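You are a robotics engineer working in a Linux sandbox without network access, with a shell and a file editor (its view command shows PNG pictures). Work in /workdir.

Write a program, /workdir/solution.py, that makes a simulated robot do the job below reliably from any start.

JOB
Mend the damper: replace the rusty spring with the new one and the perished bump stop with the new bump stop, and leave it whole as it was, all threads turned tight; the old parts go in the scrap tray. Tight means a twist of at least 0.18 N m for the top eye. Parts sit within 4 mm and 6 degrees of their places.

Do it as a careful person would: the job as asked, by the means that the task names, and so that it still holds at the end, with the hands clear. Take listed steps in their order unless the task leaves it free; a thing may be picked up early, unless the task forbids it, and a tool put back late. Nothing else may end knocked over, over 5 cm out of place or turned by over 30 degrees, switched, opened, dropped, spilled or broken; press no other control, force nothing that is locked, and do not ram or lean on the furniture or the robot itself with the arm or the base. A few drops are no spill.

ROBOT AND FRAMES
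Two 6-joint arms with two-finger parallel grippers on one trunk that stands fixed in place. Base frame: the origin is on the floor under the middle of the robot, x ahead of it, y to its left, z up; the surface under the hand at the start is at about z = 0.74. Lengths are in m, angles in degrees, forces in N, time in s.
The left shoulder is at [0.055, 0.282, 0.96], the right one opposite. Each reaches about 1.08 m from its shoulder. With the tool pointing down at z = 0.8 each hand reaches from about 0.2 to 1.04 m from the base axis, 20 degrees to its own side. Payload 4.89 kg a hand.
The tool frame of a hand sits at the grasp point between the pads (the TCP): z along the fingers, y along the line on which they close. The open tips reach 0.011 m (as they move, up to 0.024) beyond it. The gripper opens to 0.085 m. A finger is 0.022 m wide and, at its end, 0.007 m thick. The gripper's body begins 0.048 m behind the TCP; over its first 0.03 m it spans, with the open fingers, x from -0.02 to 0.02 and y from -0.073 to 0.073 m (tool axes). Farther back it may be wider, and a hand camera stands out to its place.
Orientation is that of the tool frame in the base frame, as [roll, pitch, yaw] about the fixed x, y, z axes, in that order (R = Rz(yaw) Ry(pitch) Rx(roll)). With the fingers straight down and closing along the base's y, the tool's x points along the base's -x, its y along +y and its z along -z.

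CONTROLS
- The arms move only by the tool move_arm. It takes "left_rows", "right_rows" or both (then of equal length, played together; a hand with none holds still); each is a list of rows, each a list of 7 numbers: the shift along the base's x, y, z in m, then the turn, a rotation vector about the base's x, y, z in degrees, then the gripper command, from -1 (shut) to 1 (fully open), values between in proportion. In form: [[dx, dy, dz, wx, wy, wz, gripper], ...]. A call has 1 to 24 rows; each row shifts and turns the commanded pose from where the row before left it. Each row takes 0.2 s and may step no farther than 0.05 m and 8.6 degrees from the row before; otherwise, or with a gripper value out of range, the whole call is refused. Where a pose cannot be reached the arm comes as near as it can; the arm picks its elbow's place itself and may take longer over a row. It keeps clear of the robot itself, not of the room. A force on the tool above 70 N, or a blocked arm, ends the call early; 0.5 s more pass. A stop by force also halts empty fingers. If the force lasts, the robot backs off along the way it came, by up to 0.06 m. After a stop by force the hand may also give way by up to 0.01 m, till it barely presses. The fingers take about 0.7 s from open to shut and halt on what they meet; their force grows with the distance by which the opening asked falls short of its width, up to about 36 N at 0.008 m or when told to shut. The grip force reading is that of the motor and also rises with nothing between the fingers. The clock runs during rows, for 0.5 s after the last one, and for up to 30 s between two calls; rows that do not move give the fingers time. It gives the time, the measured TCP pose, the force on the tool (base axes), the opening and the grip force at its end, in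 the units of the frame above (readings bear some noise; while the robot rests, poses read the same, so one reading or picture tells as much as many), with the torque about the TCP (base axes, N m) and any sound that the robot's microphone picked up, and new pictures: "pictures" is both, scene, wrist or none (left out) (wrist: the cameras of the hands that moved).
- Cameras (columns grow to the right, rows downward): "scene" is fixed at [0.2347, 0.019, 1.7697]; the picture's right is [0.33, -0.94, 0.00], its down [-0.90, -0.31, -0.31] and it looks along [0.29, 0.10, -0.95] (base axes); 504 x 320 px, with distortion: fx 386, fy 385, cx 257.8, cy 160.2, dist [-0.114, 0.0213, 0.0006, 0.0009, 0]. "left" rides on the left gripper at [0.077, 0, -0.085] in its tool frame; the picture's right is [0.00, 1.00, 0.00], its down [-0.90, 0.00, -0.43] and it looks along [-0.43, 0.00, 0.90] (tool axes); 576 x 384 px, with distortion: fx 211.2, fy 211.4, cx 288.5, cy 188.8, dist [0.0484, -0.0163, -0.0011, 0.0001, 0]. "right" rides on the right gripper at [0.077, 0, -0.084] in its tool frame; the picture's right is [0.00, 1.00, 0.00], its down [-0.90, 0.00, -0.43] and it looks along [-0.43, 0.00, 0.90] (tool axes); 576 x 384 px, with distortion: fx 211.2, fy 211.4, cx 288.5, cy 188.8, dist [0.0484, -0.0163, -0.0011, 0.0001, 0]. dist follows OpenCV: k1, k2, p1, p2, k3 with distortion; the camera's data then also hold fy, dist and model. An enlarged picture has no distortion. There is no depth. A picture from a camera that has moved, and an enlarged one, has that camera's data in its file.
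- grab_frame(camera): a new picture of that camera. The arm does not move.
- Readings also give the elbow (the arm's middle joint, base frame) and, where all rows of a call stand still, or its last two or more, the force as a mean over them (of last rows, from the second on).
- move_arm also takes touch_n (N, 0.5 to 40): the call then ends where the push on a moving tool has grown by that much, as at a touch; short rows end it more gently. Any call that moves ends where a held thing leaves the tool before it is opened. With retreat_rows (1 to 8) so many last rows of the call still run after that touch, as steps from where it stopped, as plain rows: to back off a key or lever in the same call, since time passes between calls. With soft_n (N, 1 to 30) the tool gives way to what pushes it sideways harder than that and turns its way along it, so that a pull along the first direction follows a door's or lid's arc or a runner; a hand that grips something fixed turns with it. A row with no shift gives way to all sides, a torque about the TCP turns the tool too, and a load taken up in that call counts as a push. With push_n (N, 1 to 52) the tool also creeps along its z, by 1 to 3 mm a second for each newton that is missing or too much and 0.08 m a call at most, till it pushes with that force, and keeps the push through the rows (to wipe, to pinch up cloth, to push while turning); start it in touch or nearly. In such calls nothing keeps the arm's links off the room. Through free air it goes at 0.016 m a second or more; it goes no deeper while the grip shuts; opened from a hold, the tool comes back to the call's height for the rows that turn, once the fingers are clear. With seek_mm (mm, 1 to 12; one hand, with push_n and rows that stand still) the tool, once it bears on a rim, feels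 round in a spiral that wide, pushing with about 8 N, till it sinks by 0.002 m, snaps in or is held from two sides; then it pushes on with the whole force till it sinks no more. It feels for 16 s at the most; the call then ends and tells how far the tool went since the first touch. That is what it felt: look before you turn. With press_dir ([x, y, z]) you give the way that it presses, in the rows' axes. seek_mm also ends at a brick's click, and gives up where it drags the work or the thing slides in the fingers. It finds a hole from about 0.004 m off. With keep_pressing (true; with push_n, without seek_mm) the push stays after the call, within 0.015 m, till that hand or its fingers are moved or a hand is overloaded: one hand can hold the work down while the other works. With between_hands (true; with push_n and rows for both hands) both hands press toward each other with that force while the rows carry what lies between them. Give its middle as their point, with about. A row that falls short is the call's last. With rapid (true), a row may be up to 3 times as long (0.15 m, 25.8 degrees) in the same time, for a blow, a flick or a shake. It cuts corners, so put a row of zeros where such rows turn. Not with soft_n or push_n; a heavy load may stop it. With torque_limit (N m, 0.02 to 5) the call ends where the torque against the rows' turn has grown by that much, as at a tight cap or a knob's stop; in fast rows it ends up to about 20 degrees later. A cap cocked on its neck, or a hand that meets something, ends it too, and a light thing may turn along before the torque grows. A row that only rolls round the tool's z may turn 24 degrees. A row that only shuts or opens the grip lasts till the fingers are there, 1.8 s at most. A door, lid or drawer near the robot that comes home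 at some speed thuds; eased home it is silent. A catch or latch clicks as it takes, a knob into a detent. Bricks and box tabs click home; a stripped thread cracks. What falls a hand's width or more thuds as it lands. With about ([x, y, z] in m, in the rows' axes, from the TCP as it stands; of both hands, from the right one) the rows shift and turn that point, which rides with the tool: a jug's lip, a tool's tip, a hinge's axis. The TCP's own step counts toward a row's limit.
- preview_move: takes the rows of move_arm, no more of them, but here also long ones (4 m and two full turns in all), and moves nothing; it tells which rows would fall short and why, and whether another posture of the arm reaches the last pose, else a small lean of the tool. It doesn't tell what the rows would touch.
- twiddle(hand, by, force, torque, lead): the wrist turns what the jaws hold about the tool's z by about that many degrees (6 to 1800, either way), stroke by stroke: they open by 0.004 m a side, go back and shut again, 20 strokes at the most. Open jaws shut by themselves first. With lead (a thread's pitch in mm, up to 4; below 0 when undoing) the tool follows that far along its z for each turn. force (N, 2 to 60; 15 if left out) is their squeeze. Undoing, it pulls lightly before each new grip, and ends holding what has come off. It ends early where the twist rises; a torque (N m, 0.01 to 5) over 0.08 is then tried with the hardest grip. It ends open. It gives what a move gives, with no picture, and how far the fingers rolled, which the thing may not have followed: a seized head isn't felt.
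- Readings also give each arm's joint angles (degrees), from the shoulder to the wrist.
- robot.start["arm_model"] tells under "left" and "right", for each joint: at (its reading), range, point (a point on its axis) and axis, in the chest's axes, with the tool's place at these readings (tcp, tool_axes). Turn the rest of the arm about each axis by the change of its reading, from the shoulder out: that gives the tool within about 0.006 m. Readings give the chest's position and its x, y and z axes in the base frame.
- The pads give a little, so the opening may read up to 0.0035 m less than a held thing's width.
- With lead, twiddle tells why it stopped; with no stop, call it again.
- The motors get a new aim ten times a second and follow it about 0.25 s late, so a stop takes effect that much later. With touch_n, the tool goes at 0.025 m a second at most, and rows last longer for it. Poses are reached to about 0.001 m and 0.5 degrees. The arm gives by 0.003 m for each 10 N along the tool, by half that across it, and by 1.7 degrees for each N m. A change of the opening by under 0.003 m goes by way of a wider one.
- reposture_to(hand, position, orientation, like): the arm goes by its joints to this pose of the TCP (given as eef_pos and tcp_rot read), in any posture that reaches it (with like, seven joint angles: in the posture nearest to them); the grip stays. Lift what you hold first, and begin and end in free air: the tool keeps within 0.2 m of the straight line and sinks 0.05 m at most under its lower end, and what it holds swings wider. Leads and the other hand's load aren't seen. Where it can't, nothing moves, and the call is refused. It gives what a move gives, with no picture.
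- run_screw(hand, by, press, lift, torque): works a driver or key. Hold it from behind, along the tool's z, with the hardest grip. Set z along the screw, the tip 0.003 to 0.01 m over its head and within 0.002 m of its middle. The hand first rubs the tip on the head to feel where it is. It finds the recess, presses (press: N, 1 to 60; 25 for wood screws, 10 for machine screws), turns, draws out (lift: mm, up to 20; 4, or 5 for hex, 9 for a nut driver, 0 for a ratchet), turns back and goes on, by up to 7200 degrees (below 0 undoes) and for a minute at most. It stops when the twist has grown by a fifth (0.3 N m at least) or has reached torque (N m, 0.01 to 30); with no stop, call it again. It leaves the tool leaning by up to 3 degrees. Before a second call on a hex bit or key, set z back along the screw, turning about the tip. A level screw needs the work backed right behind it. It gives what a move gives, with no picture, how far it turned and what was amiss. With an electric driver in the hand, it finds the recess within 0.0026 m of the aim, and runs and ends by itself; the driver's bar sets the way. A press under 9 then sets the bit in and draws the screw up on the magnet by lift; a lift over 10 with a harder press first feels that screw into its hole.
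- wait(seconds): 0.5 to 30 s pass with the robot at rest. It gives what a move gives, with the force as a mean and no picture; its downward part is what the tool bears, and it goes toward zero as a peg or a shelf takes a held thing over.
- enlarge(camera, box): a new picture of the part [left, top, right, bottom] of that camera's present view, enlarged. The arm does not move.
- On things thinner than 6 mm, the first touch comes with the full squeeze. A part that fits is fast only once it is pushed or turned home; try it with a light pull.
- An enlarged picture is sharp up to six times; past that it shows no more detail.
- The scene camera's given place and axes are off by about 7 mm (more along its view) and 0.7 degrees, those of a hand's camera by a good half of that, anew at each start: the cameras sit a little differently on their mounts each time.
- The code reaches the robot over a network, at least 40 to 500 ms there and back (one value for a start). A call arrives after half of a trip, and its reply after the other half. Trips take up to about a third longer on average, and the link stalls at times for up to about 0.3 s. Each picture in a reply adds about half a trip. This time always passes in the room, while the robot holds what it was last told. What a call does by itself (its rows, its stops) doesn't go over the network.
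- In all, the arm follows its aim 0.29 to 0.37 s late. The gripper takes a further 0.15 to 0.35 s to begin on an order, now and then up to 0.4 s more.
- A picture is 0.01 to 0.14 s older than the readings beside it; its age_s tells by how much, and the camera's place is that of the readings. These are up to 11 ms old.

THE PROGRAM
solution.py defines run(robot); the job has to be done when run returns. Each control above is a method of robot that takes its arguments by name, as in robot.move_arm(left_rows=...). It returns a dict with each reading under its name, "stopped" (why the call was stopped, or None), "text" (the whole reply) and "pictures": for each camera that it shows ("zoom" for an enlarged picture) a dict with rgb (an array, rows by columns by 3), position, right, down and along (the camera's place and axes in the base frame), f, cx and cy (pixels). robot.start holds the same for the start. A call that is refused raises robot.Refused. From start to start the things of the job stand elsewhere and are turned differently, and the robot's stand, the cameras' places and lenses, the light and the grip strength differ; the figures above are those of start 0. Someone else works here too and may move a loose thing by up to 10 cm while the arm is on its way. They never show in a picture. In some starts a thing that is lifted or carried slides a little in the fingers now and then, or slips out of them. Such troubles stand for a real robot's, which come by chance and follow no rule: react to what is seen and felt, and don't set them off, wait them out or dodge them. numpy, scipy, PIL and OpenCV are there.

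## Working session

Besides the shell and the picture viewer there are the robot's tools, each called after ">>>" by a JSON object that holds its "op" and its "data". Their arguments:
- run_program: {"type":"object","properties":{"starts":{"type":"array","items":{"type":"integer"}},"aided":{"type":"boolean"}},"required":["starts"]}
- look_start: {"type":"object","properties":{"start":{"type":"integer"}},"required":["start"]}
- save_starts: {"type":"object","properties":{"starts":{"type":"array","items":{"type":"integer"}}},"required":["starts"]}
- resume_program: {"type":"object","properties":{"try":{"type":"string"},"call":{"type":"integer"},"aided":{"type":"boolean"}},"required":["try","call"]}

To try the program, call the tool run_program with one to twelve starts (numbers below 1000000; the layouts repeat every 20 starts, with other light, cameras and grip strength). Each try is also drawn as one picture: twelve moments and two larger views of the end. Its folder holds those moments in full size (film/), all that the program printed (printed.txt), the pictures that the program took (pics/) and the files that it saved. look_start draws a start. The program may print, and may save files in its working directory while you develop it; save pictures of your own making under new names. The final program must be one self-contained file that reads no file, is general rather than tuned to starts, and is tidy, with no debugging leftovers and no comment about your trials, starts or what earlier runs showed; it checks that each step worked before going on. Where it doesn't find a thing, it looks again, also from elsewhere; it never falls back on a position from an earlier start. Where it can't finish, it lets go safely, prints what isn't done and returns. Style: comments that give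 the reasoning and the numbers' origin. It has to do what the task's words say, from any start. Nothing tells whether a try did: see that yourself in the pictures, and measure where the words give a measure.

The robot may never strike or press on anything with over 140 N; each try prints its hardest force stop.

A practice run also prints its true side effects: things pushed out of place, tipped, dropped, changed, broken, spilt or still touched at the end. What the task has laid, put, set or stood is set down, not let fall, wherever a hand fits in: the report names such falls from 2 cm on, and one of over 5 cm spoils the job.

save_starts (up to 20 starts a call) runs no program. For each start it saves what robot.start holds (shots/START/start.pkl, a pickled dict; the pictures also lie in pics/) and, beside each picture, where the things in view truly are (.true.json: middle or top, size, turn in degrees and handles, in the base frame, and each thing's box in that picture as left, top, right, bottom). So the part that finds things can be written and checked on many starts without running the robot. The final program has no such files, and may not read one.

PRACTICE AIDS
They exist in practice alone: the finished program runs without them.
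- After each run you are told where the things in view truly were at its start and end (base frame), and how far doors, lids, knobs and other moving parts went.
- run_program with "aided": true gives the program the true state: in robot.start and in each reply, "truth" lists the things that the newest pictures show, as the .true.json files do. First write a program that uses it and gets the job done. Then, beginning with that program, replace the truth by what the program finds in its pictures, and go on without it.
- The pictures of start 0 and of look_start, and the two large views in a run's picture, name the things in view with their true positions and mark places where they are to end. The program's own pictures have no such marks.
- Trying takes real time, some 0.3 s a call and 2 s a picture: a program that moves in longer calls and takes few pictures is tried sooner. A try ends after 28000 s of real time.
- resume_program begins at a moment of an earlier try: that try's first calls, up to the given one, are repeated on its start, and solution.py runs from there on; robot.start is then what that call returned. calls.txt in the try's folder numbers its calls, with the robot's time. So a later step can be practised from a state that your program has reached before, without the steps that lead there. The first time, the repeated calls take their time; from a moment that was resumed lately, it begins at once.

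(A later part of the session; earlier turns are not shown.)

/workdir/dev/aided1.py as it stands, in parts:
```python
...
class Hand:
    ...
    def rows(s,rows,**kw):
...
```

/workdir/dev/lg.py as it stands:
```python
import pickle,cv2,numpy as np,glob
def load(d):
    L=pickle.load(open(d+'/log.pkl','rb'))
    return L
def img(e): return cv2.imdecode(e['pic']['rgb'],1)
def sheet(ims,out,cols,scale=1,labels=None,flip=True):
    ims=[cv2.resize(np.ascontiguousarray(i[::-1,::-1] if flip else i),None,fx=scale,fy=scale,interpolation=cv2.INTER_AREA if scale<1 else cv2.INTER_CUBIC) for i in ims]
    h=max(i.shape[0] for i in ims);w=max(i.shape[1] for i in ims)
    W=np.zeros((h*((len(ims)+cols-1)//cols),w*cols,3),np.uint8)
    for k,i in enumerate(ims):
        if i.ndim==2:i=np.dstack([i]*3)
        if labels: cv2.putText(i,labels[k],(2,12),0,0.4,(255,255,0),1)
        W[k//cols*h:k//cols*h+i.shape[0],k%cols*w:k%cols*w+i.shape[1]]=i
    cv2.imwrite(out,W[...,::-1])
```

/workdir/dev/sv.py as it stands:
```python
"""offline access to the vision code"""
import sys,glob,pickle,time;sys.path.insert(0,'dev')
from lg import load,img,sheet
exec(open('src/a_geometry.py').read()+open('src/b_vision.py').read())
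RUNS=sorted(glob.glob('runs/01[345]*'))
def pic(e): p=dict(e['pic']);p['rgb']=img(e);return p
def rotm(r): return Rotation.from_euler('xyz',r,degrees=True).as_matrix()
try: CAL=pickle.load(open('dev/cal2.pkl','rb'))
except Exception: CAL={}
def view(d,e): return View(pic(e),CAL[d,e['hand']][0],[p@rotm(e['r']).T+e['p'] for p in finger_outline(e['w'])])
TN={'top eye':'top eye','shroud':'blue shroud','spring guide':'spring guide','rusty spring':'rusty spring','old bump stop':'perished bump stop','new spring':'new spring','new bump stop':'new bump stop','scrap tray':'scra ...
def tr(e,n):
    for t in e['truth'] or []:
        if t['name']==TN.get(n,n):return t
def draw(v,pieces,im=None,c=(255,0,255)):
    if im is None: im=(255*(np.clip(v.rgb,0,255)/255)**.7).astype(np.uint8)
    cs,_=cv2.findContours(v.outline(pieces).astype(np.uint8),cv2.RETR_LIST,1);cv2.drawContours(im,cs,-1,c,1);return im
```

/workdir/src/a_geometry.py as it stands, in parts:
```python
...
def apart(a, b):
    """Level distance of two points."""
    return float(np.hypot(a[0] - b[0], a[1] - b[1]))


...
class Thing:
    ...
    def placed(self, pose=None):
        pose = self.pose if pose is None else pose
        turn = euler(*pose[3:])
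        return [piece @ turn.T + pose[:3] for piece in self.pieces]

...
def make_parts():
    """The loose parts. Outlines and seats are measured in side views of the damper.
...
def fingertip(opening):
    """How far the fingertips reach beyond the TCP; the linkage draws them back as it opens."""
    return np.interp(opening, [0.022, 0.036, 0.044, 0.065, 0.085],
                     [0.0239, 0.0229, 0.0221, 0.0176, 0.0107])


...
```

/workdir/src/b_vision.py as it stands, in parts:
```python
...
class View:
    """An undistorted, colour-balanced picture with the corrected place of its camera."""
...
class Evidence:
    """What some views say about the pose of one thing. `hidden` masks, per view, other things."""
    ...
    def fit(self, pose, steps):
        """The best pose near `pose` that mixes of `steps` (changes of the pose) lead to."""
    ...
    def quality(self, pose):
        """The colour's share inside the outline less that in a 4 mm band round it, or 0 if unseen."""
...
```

```bash
cd /workdir && cat > dev/t5.py <<'E'
from sv import *
import collections
np.set_printoptions(precision=1,suppress=True,linewidth=200)
S=collections.defaultdict(list);ims=[];lab=[]
for d in RUNS:
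    L=load(d);P=make_parts()
    for k,e in enumerate(L):
        for part in P:
            for kind in('gripped','lifted','low','over'):
                if e['tag']!='held '+TN[part.name]+' '+kind or part.name=='rusty spring':continue
                t=tr(e,part.name)
                if not t or t['tilt']>50 or apart(t['centre'],e['p'])>.02:continue
                R=rotm(e['r']);yaw=np.degrees(np.arctan2(-R[1,0],-R[0,0]))
                v=view(d,e);p0=np.r_[t['centre'],yaw,0,0]
                st=np.zeros((4,6));st[0,:3]=R[:,0]*.003;st[1,:3]=R[:,2]*.003;st[2,4]=8;st[3,:3]=R[:,1]*.001
                ev=Evidence(part,[v]);p=ev.fit(p0,st);err=R.T@(p-p0)[:3]*1e3
                p1=ev.fit(p0,st[[1,3]]);err1=R.T@(p1-p0)[:3]*1e3
                S[part.name,kind].append([err[0],err[2],p[4],err1[2],100*ev.quality(p)])
                if t['tilt']>2:print(d,e['tag'],t['tilt'],err,p[4])
                if [part.name,kind]==sys.argv[1:3]:
                    im=draw(v,part.placed(p));w=np.s_[150:290,238:338]
                    ims+=[im[w],(255*ev.share[0][w]).astype(np.uint8)];lab+=[d.split('start')[1],'']
for k,v in sorted(S.items(),key=str):
    v=np.array(v);print(k,len(v),'mean',v.mean(0),'sd',v.std(0),'max',np.abs(v).max(0)[:4],'minq',v[:,4].min().round(2))
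if ims:sheet(ims,'pics/t2.png',12,1.5,labels=lab)
E
python dev/t5.py 'top eye' over
```

```text
runs/014_start11 held new bump stop lifted 3 [-0.2  0.6  0.2] 9.729011910513353
runs/014_start11 held new bump stop over 3 [0.1 1.  0.2] 5.178911466545123
runs/015_start14 held perished bump stop low 36 [-0.1  0.1  0.9] -9.18716141454594
runs/015_start17 held perished bump stop low 5 [-2.4 -0.7  1.9] -14.020260465060819
('new bump stop', 'gripped') 19 mean [-2.1  3.2 -0.5  0.3 86.9] sd [ 4.3  9.3  8.   3.7 11.8] max [19.  42.  30.8 15.2] minq 58.97
('new bump stop', 'lifted') 19 mean [-1.   1.4  3.   0.1 88.7] sd [ 1.4  1.6  5.3  1.2 10.1] max [ 4.8  6.5 19.4  2.6] minq 68.64
('new bump stop', 'over') 18 mean [-0.2  0.3  3.7  0.1 97.9] sd [0.7 1.  4.1 0.8 0.7] max [ 1.8  3.6 14.2  1.5] minq 96.53
('new spring', 'gripped') 18 mean [-0.9 -1.3 -0.2 -1.6 84.6] sd [1.4 4.9 1.7 5.3 6.7] max [ 4.1 10.   3.4 11.7] minq 75.79
('new spring', 'lifted') 18 mean [-0.9  1.  -0.9  0.8 89. ] sd [1.3 4.2 1.1 3.8 4.3] max [ 4.1 14.5  2.5 13.8] minq 79.21
('new spring', 'over') 18 mean [ -1.2 -12.2   4.4 -13.4  93.5] sd [2.3 4.5 6.9 3.7 4.8] max [ 6.8 23.1 32.3 23.5] minq 78.96
('old bump stop', 'gripped') 19 mean [ 0.4  1.9 -4.1  2.4 79.9] sd [1.2 1.3 6.2 1.2 3.5] max [ 2.8  4.6 20.   4.2] minq 71.74
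('old bump stop', 'lifted') 19 mean [ 21.1 -35.7  13.  -11.4  80. ] sd [17.4 29.7 30.8 14.3 20.2] max [ 47.   88.1 101.1  40. ] minq 0.0
('old bump stop', 'low') 19 mean [-3.3  3.8 -6.4 -0.1 95.6] sd [2.1 2.  7.1 1.1 2.8] max [ 7.8  8.  21.4  2.3] minq 88.22
('shroud', 'gripped') 40 mean [-4.6  4.3  1.9  0.5 91.7] sd [2.6 2.6 2.9 1.  2.7] max [11.6 11.4 11.6  3.9] minq 83.49
('shroud', 'lifted') 40 mean [-5.   4.3  2.4  0.2 93.9] sd [2.6 2.7 2.9 0.9 3.9] max [13.  12.4 10.9  2.2] minq 84.29
('shroud', 'low') 23 mean [-5.6  5.5  2.4  0.8 90.8] sd [3.2 2.8 3.3 1.  4.2] max [11.6 12.1 11.1  2.7] minq 82.2
('shroud', 'over') 17 mean [-3.1  2.4  0.6 -0.  96.6] sd [1.5 1.2 1.4 0.7 0.8] max [5.5 4.5 3.2 1.1] minq 94.25
('spring guide', 'gripped') 40 mean [  8.1 -18.4 -18.2  -4.7  81.6] sd [14.  27.7 24.7 10.5 14.9] max [50.6 93.4 74.  42.2] minq 0.0
('spring guide', 'lifted') 40 mean [ 16.2 -33.7 -28.3 -11.7  73.7] sd [17.7 33.9 31.1 15.5 28.4] max [ 58.4 112.8  99.7  43.6] minq 0.0
('spring guide', 'low') 23 mean [-1.6  1.5 -0.5 -0.4 86.8] sd [1.2 1.1 2.5 1.  3.9] max [ 4.1  5.2 10.   2.8] minq 76.75
('spring guide', 'over') 17 mean [ 30.3 -60.4 -51.  -12.6  55.4] sd [11.1 17.2 26.5 16.2 31.4] max [ 58.1 102.2 107.4  44.1] minq 0.0
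('top eye', 'gripped') 39 mean [-2.1  1.7 -4.3  0.1 87.4] sd [1.4 1.6 3.3 1.1 6.4] max [6.2 5.8 9.9 2.2] minq 75.34
('top eye', 'lifted') 39 mean [-0.4 -2.3 -0.7 -3.5 83.4] sd [ 4.9 11.3 10.6  8.4  7.1] max [15.  36.9 43.6 26.9] minq 73.14
('top eye', 'low') 23 mean [-1.6  0.9 -2.7 -0.7 80.6] sd [1.5 1.8 2.1 0.9 4.3] max [4.8 5.6 9.2 2.1] minq 74.42
('top eye', 'over') 16 mean [-1.9  1.4 -4.1 -0.1 94.1] sd [1.  1.1 2.  0.6 3.2] max [3.6 2.7 8.6 1.1] minq 86.46
```

```bash
cd /workdir && python dev/t2.py 'shroud' 'new bump stop' 'spring guide' | grep -E "zoom|at |eye top"; python - <<'E'
import cv2
im=cv2.imread('/workdir/pics/t2.png');cv2.imwrite('/workdir/pics/t2.png',im[:720])
E
```

```text
('eye top', 0) 23 mean [-0.11 -0.13 -0.14  0.87] sd [0.71 0.77 0.33] max [1.57 1.78 0.88] minq 0.82
('eye top', 1) 23 mean [ 0.07  0.03 -0.11  0.83] sd [0.6  0.85 0.35] max [1.06 2.04 0.67] minq 0.79
('new bump stop', 'at ') 18 mean [-0.79  0.02  8.    0.89] sd [0.92 0.61 0.  ] max [2.65 1.15 8.  ] minq 0.75
('new bump stop', 'near zoom ') 18 mean [-0.22 -0.05  8.    0.88] sd [0.92 0.57 0.  ] max [2.03 1.17 8.  ] minq 0.68
('new spring', 'at ') 18 mean [-0.49 -0.18  8.    0.8 ] sd [1.65 0.52 0.  ] max [3.06 1.16 8.  ] minq 0.64
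('new spring', 'near zoom ') 18 mean [ 0.62 -0.26  8.    0.87] sd [1.84 0.52 0.  ] max [4.17 1.14 8.  ] minq 0.6
('shroud', 'at ') 17 mean [-1.95 -0.17  8.    0.88] sd [1.25 0.86 0.  ] max [3.76 1.96 8.  ] minq 0.81
('shroud', 'near zoom ') 18 mean [-1.01 -0.08  8.    0.84] sd [0.97 0.81 0.  ] max [2.67 1.89 8.  ] minq 0.76
('spring guide', 'at ') 18 mean [-0.76 -0.14  8.    0.89] sd [0.66 0.59 0.  ] max [1.95 1.2  8.  ] minq 0.87
('spring guide', 'near zoom ') 17 mean [-0.31 -0.12  8.    0.93] sd [0.6  0.66 0.  ] max [1.32 1.52 8.  ] minq 0.91
('top eye', 'at ') 16 mean [-1.2  -0.03 -0.25  0.78] sd [0.77 0.75 1.11] max [2.64 1.41 2.61] minq 0.72
('top eye', 'near zoom ') 17 mean [-0.46 -0.09 -0.15  0.81] sd [0.81 0.75 0.9 ] max [2.06 1.77 2.32] minq 0.74
```

View /workdir/pics/t2.png

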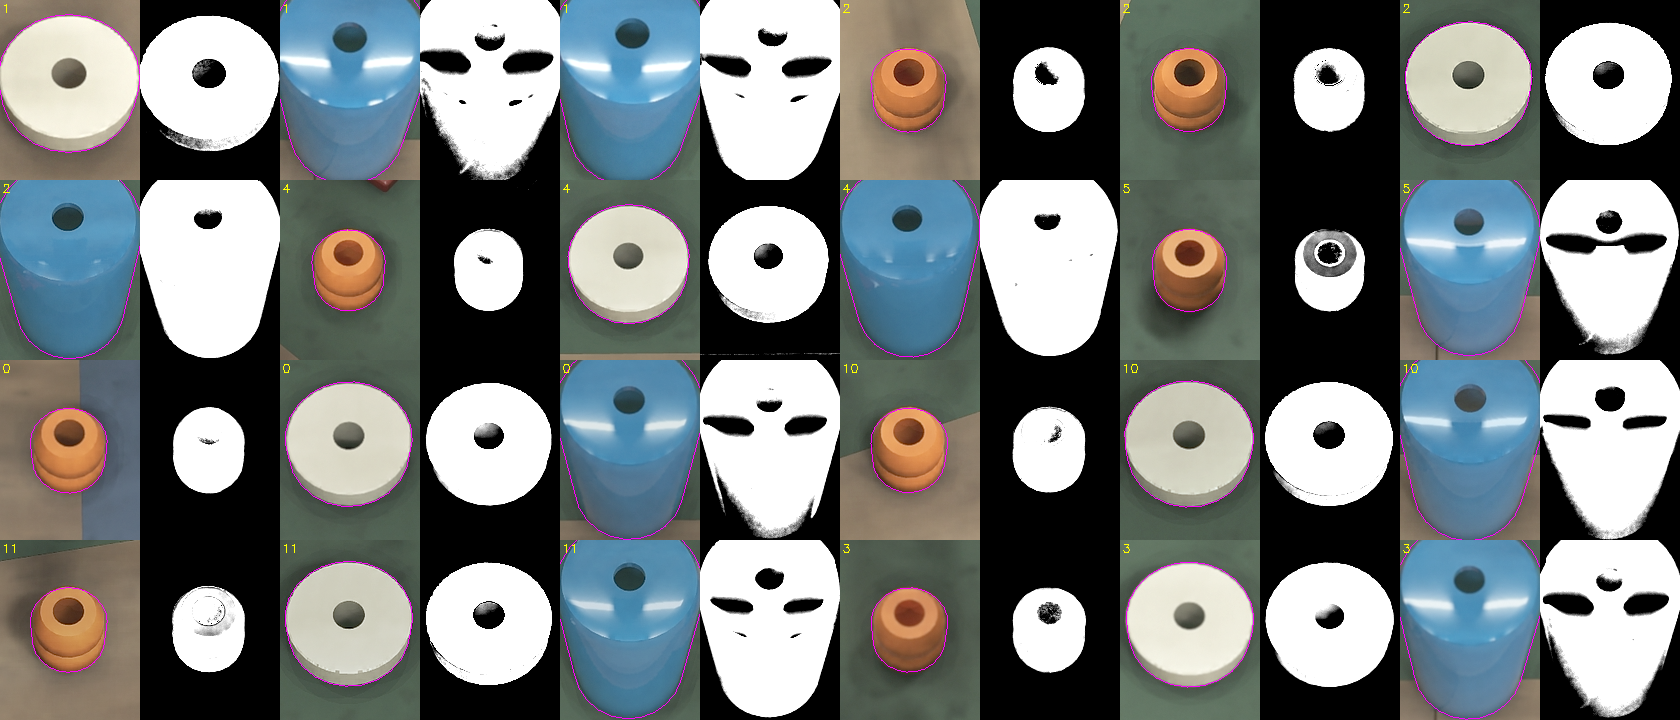

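```bash
cd /workdir
grep -h "pull" runs/01[345]*/out.txt | awk '{print $2,$3}' | sort | uniq -c | awk '{printf "%s:%s(%s) ",$2,$3,$1}'; echo
cat > solution.py <<'E'
import numpy as np,pickle
from scipy.spatial.transform import Rotation as Rot
def down(yaw=0,tilt=0): return (Rot.from_euler('z',yaw,degrees=True)*Rot.from_euler('y',-tilt,degrees=True)).as_matrix()@np.diag([-1.,1,-1])
def run(robot):
    S={'left':[np.array(robot.start['left_eef_pos']),0,0],'right':[np.array(robot.start['right_eef_pos']),0,0]}
    def go(h,p,yaw,tilt,g=1):
        p0,y0,t0=S[h];n=20;rows=[]
        for k in range(n):
            a=down(y0+(yaw-y0)*k/n,t0+(tilt-t0)*k/n);b=down(y0+(yaw-y0)*(k+1)/n,t0+(tilt-t0)*(k+1)/n)
            rows.append([*map(float,(np.array(p)-p0)/n),*map(float,Rot.from_matrix(b@a.T).as_rotvec(degrees=True)),g])
        S[h]=[np.array(p),yaw,tilt];return robot.move_arm(**{h+'_rows':rows})
    for rows in([[0.1,0,0,0,0,30,1]],[[1,0,0,0,0,0,1]],[[0,0,0,0,0,-100,1],[0,0,0,0,0,-100,1]]):
        r=robot.preview_move(right_rows=rows);print({k:v for k,v in r.items()})
    out=[]
    go('left',[.5,.16,1.1],-90,55)
    for yaw,g in((0,1),(90,1),(90,-.5)):
        r=go('right',[.5,-.05,1.08],yaw,0,g);out.append((robot.grab_frame(camera='left')['pictures']['left'],r['right_eef_pos'],r['right_tcp_rot'],r['right_grip_width']))
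    pickle.dump(out,open('o.pkl','wb'))
    r=robot.move_arm(right_rows=[[0,-.05,0,0,0,0,1]]*20);print(r['text']);print(r['stopped'])
    r=robot.move_arm(right_rows=[[0,.04,0,0,0,0,1]]);print(r['right_eef_pos'],r['text'][-200:])
E
```

```text
6:0.0(16) 6:0.0001(3) 7:0.0(7) 7:0.0025(2) 7:0.0026(2) 7:0.0027(3) 7:0.0028(1) 7:0.0031(1) 7:0.0034(2) 7:0.0038(1) 8:0.0027(1) 8:0.003(1) 8:0.0031(2) 8:0.0033(1) 8:0.0034(1) 8:0.0039(1) 
```

>>> {"op": "run_program", "data": {"starts": [2], "aided": true}}

```text
start 2: the program ran to its end; ended at 27 s after 12 calls; force stops 0; side effects: none; picture: runs/016_start2/film.png
truly, at the start (base frame, m): new bump stop middle [0.473, -0.261, 0.75], turned -21.0 degrees; new spring middle [0.495, -0.149, 0.799], turned 111.0 degrees; blue shroud middle [0.605, -0.065, 0.893], turned -90.0 degrees; top eye middle [0.605, -0.065, 0.952], turned -90.0 degrees; rusty spring middle [0.605, -0.065, 0.861], turned -90.0 degrees; scrap top [0.547, 0.072, 0.744], turned -75.0 degrees
truly, at the end (base frame, m): new bump stop middle [0.473, -0.261, 0.75], turned -21.0 degrees; new spring middle [0.495, -0.149, 0.799], turned 111.0 degrees; blue shroud middle [0.605, -0.065, 0.893], turned -90.0 degrees; top eye middle [0.605, -0.065, 0.952], turned -90.0 degrees; rusty spring middle [0.605, -0.065, 0.861], turned -90.0 degrees; scrap top [0.547, 0.072, 0.744], turned -75.0 degrees; carburettor body middle [0.509, -1.09, 0.778], turned -90.0 degrees; scrap tray middle [0.547, 0.072, 0.755], turned -75.0 degrees; head nut middle [0.54, 0.29, 0.749], turned -90.0 degrees; plug cap middle [0.605, 0.3, 0.764], turned -90.0 degrees; head nut middle [0.54, 0.34, 0.749], turned -90.0 degrees; sprocket middle [0.575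, -0.76, 0.761], turned -70.0 degrees; reed valve middle [0.685, 0.335, 0.771], turned -90.0 degrees
23, 0.042], 'yaw': -90.0, 'tilt': 0, 'foot_top_z': [0.931, 0.973]}, {'name': 'rusty spring', 'centre': [0.605, -0.065, 0.861], 'size': [0.036, 0.034, 0.118], 'yaw': -90.0, 'tilt': 0, 'foot_top_z': [0.802, 0.92]}, {'name': 'scrap', 'top': [0.547, 0.072, 0.744], 'size': [0.104, 0.204], 'yaw': -75.0}], 'pictures': {}}
{'stopped': None, 'text': 'right hand would fall short: row 2 (row 2: joint 6 at its end (1 is at the shoulder); short by 0.001 m and 32.0 degrees; another posture of the arm reaches the last pose)', 'right hand would fall short': 'row 2 (row 2: joint 6 at its end (1 is at the shoulder); short by 0.001 m and 32.0 degrees; another posture of the arm reaches the last pose)', 'truth': [{'name': 'new bump stop', 'centre': [0.473, -0.261, 0.75], 'size': [0.022, 0.022, 0.02], 'yaw': -21.0, 'tilt': 0, 'foot_top_z': [0.74, 0.76]}, {'name': 'new spring', 'centre': [0.495, -0.149, 0.799], 'size': [0.036, 0.034, 0.118], 'yaw': 111.0, 'tilt': 0, 'foot_top_z': [0.74, 0.858]}, {'name': 'blue shroud', 'centre': [0.605, -0.065, 0.893], 'size': [0.044, 0.044, 0.078], 'yaw': -90.0, 'tilt': 0, 'foot_top_z': [0.854, 0.931]}, {'name': 'top eye', 'centre': [0.605, -0.065, 0.952], 'size': [0.027, 0.023, 0.042], 'yaw': -90.0, 'tilt': 0, 'foot_top_z': [0.931, 0.973]}, {'name': 'rusty spring', 'centre': [0.605, -0.065, 0.861], 'size': [0.036, 0.034, 0.118], 'yaw': -90.0, 'tilt': 0, 'foot_top_z': [0.802, 0.92]}, {'name': 'scrap', 'top': [0.547, 0.072, 0.744], 'size': [0.104, 0.204], 'yaw': -75.0}], 'pictures': {}}
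t: 26.2
left_eef_pos: [0.499, 0.1601, 1.1017]
left_tcp_rot: [-180.0, 55.1, 90.0]
left_force: [-0.8, 0.0, -1.0]
left_torque: [0.0, 0.01, 0.0]
left_grip_width: 0.0853
left_grasp_force: 0.1
left_joint angles: [-9.6, -6.5, 0.0, 114.1, 94.1, 36.0, -106.6]
left_elbow: [0.0156, 0.4081, 1.3821]
right_eef_pos: [0.4999, -1.0485, 1.0825]
right_tcp_rot: [180.0, -0.1, -90.1]
right_force: [-0.3, 0.1, 0.3]
right_torque: [0.02, 0.01, 0.03]
right_grip_width: 0.0854
right_grasp_force: 0.0
right_joint angles: [-65.1, 38.4, 0.0, 47.0, 85.5, 90.0, -154.9]
right_elbow: [0.178, -0.6602, 1.2931]
right joints allow a turn about the tool's z of: [330.0, -20.0]
chest position: [0.0, -0.0001, 0.96]
chest axes: [[1.0, 0.0, 0.0], [0.0, 1.0, 0.0], [0.0, 0.0, 1.0]]
None
[0.4998, -1.0094, 1.0823] , -0.6224, 1.3149]
right joints allow a turn about the tool's z of: [320.0, -20.0]
chest position: [0.0001, -0.0003, 0.96]
chest axes: [[1.0, 0.0, -0.0001], [0.0, 1.0, 0.0002], [0.0001, -0.0002, 1.0]]
```

```bash
cd /workdir && cut -c1-150 runs/016_start2/printed.txt | head -2; cat > dev/t6.py <<'E'
from sv import *
O=pickle.load(open('runs/016_start2/o.pkl','rb'));ims=[]
def boxes(w):
    tip=fingertip(w);h=w/2
    return [((-.011,.011),(-h-.008,h+.008),(-.015,tip)),((-.013,.013),(-h-.017,h+.017),(-.03,tip-.018)),((-.02,.02),(-h-.032,h+.032),(-.05,tip-.036)),
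      ((-.02,.02),(-.062-.13*w,.062+.13*w),(-.095,-.045)),((-.042,.042),(-.042,.042),(-.19,-.078)),((.03,.1),(-.03,.03),(-.13,-.07))]
for p,pos,r,w in O:
    v=View(p,np.r_[np.zeros(6),np.ones(3)]);im=(255*(v.rgb/255)**.5).astype(np.uint8)
    for b in boxes(w): draw(v,[np.array(list(itertools.product(*b)))@rotm(r).T+pos],im)
    ims.append(im[:,140:436])
sheet(ims,'pics/t6.png',3,2)
E
python dev/t6.py
```

```text
{'stopped': None, 'text': 'every row is in reach', 'every row is in reach': '', 'truth': [{'name': 'new bump stop', 'centre': [0.473, -0.261, 0.75], '
{'stopped': None, 'text': 'right hand would fall short: row 1 (row 1: joint 3 at its end (1 is at the shoulder); short by 0.722 m and 0.0 degrees; no 
```

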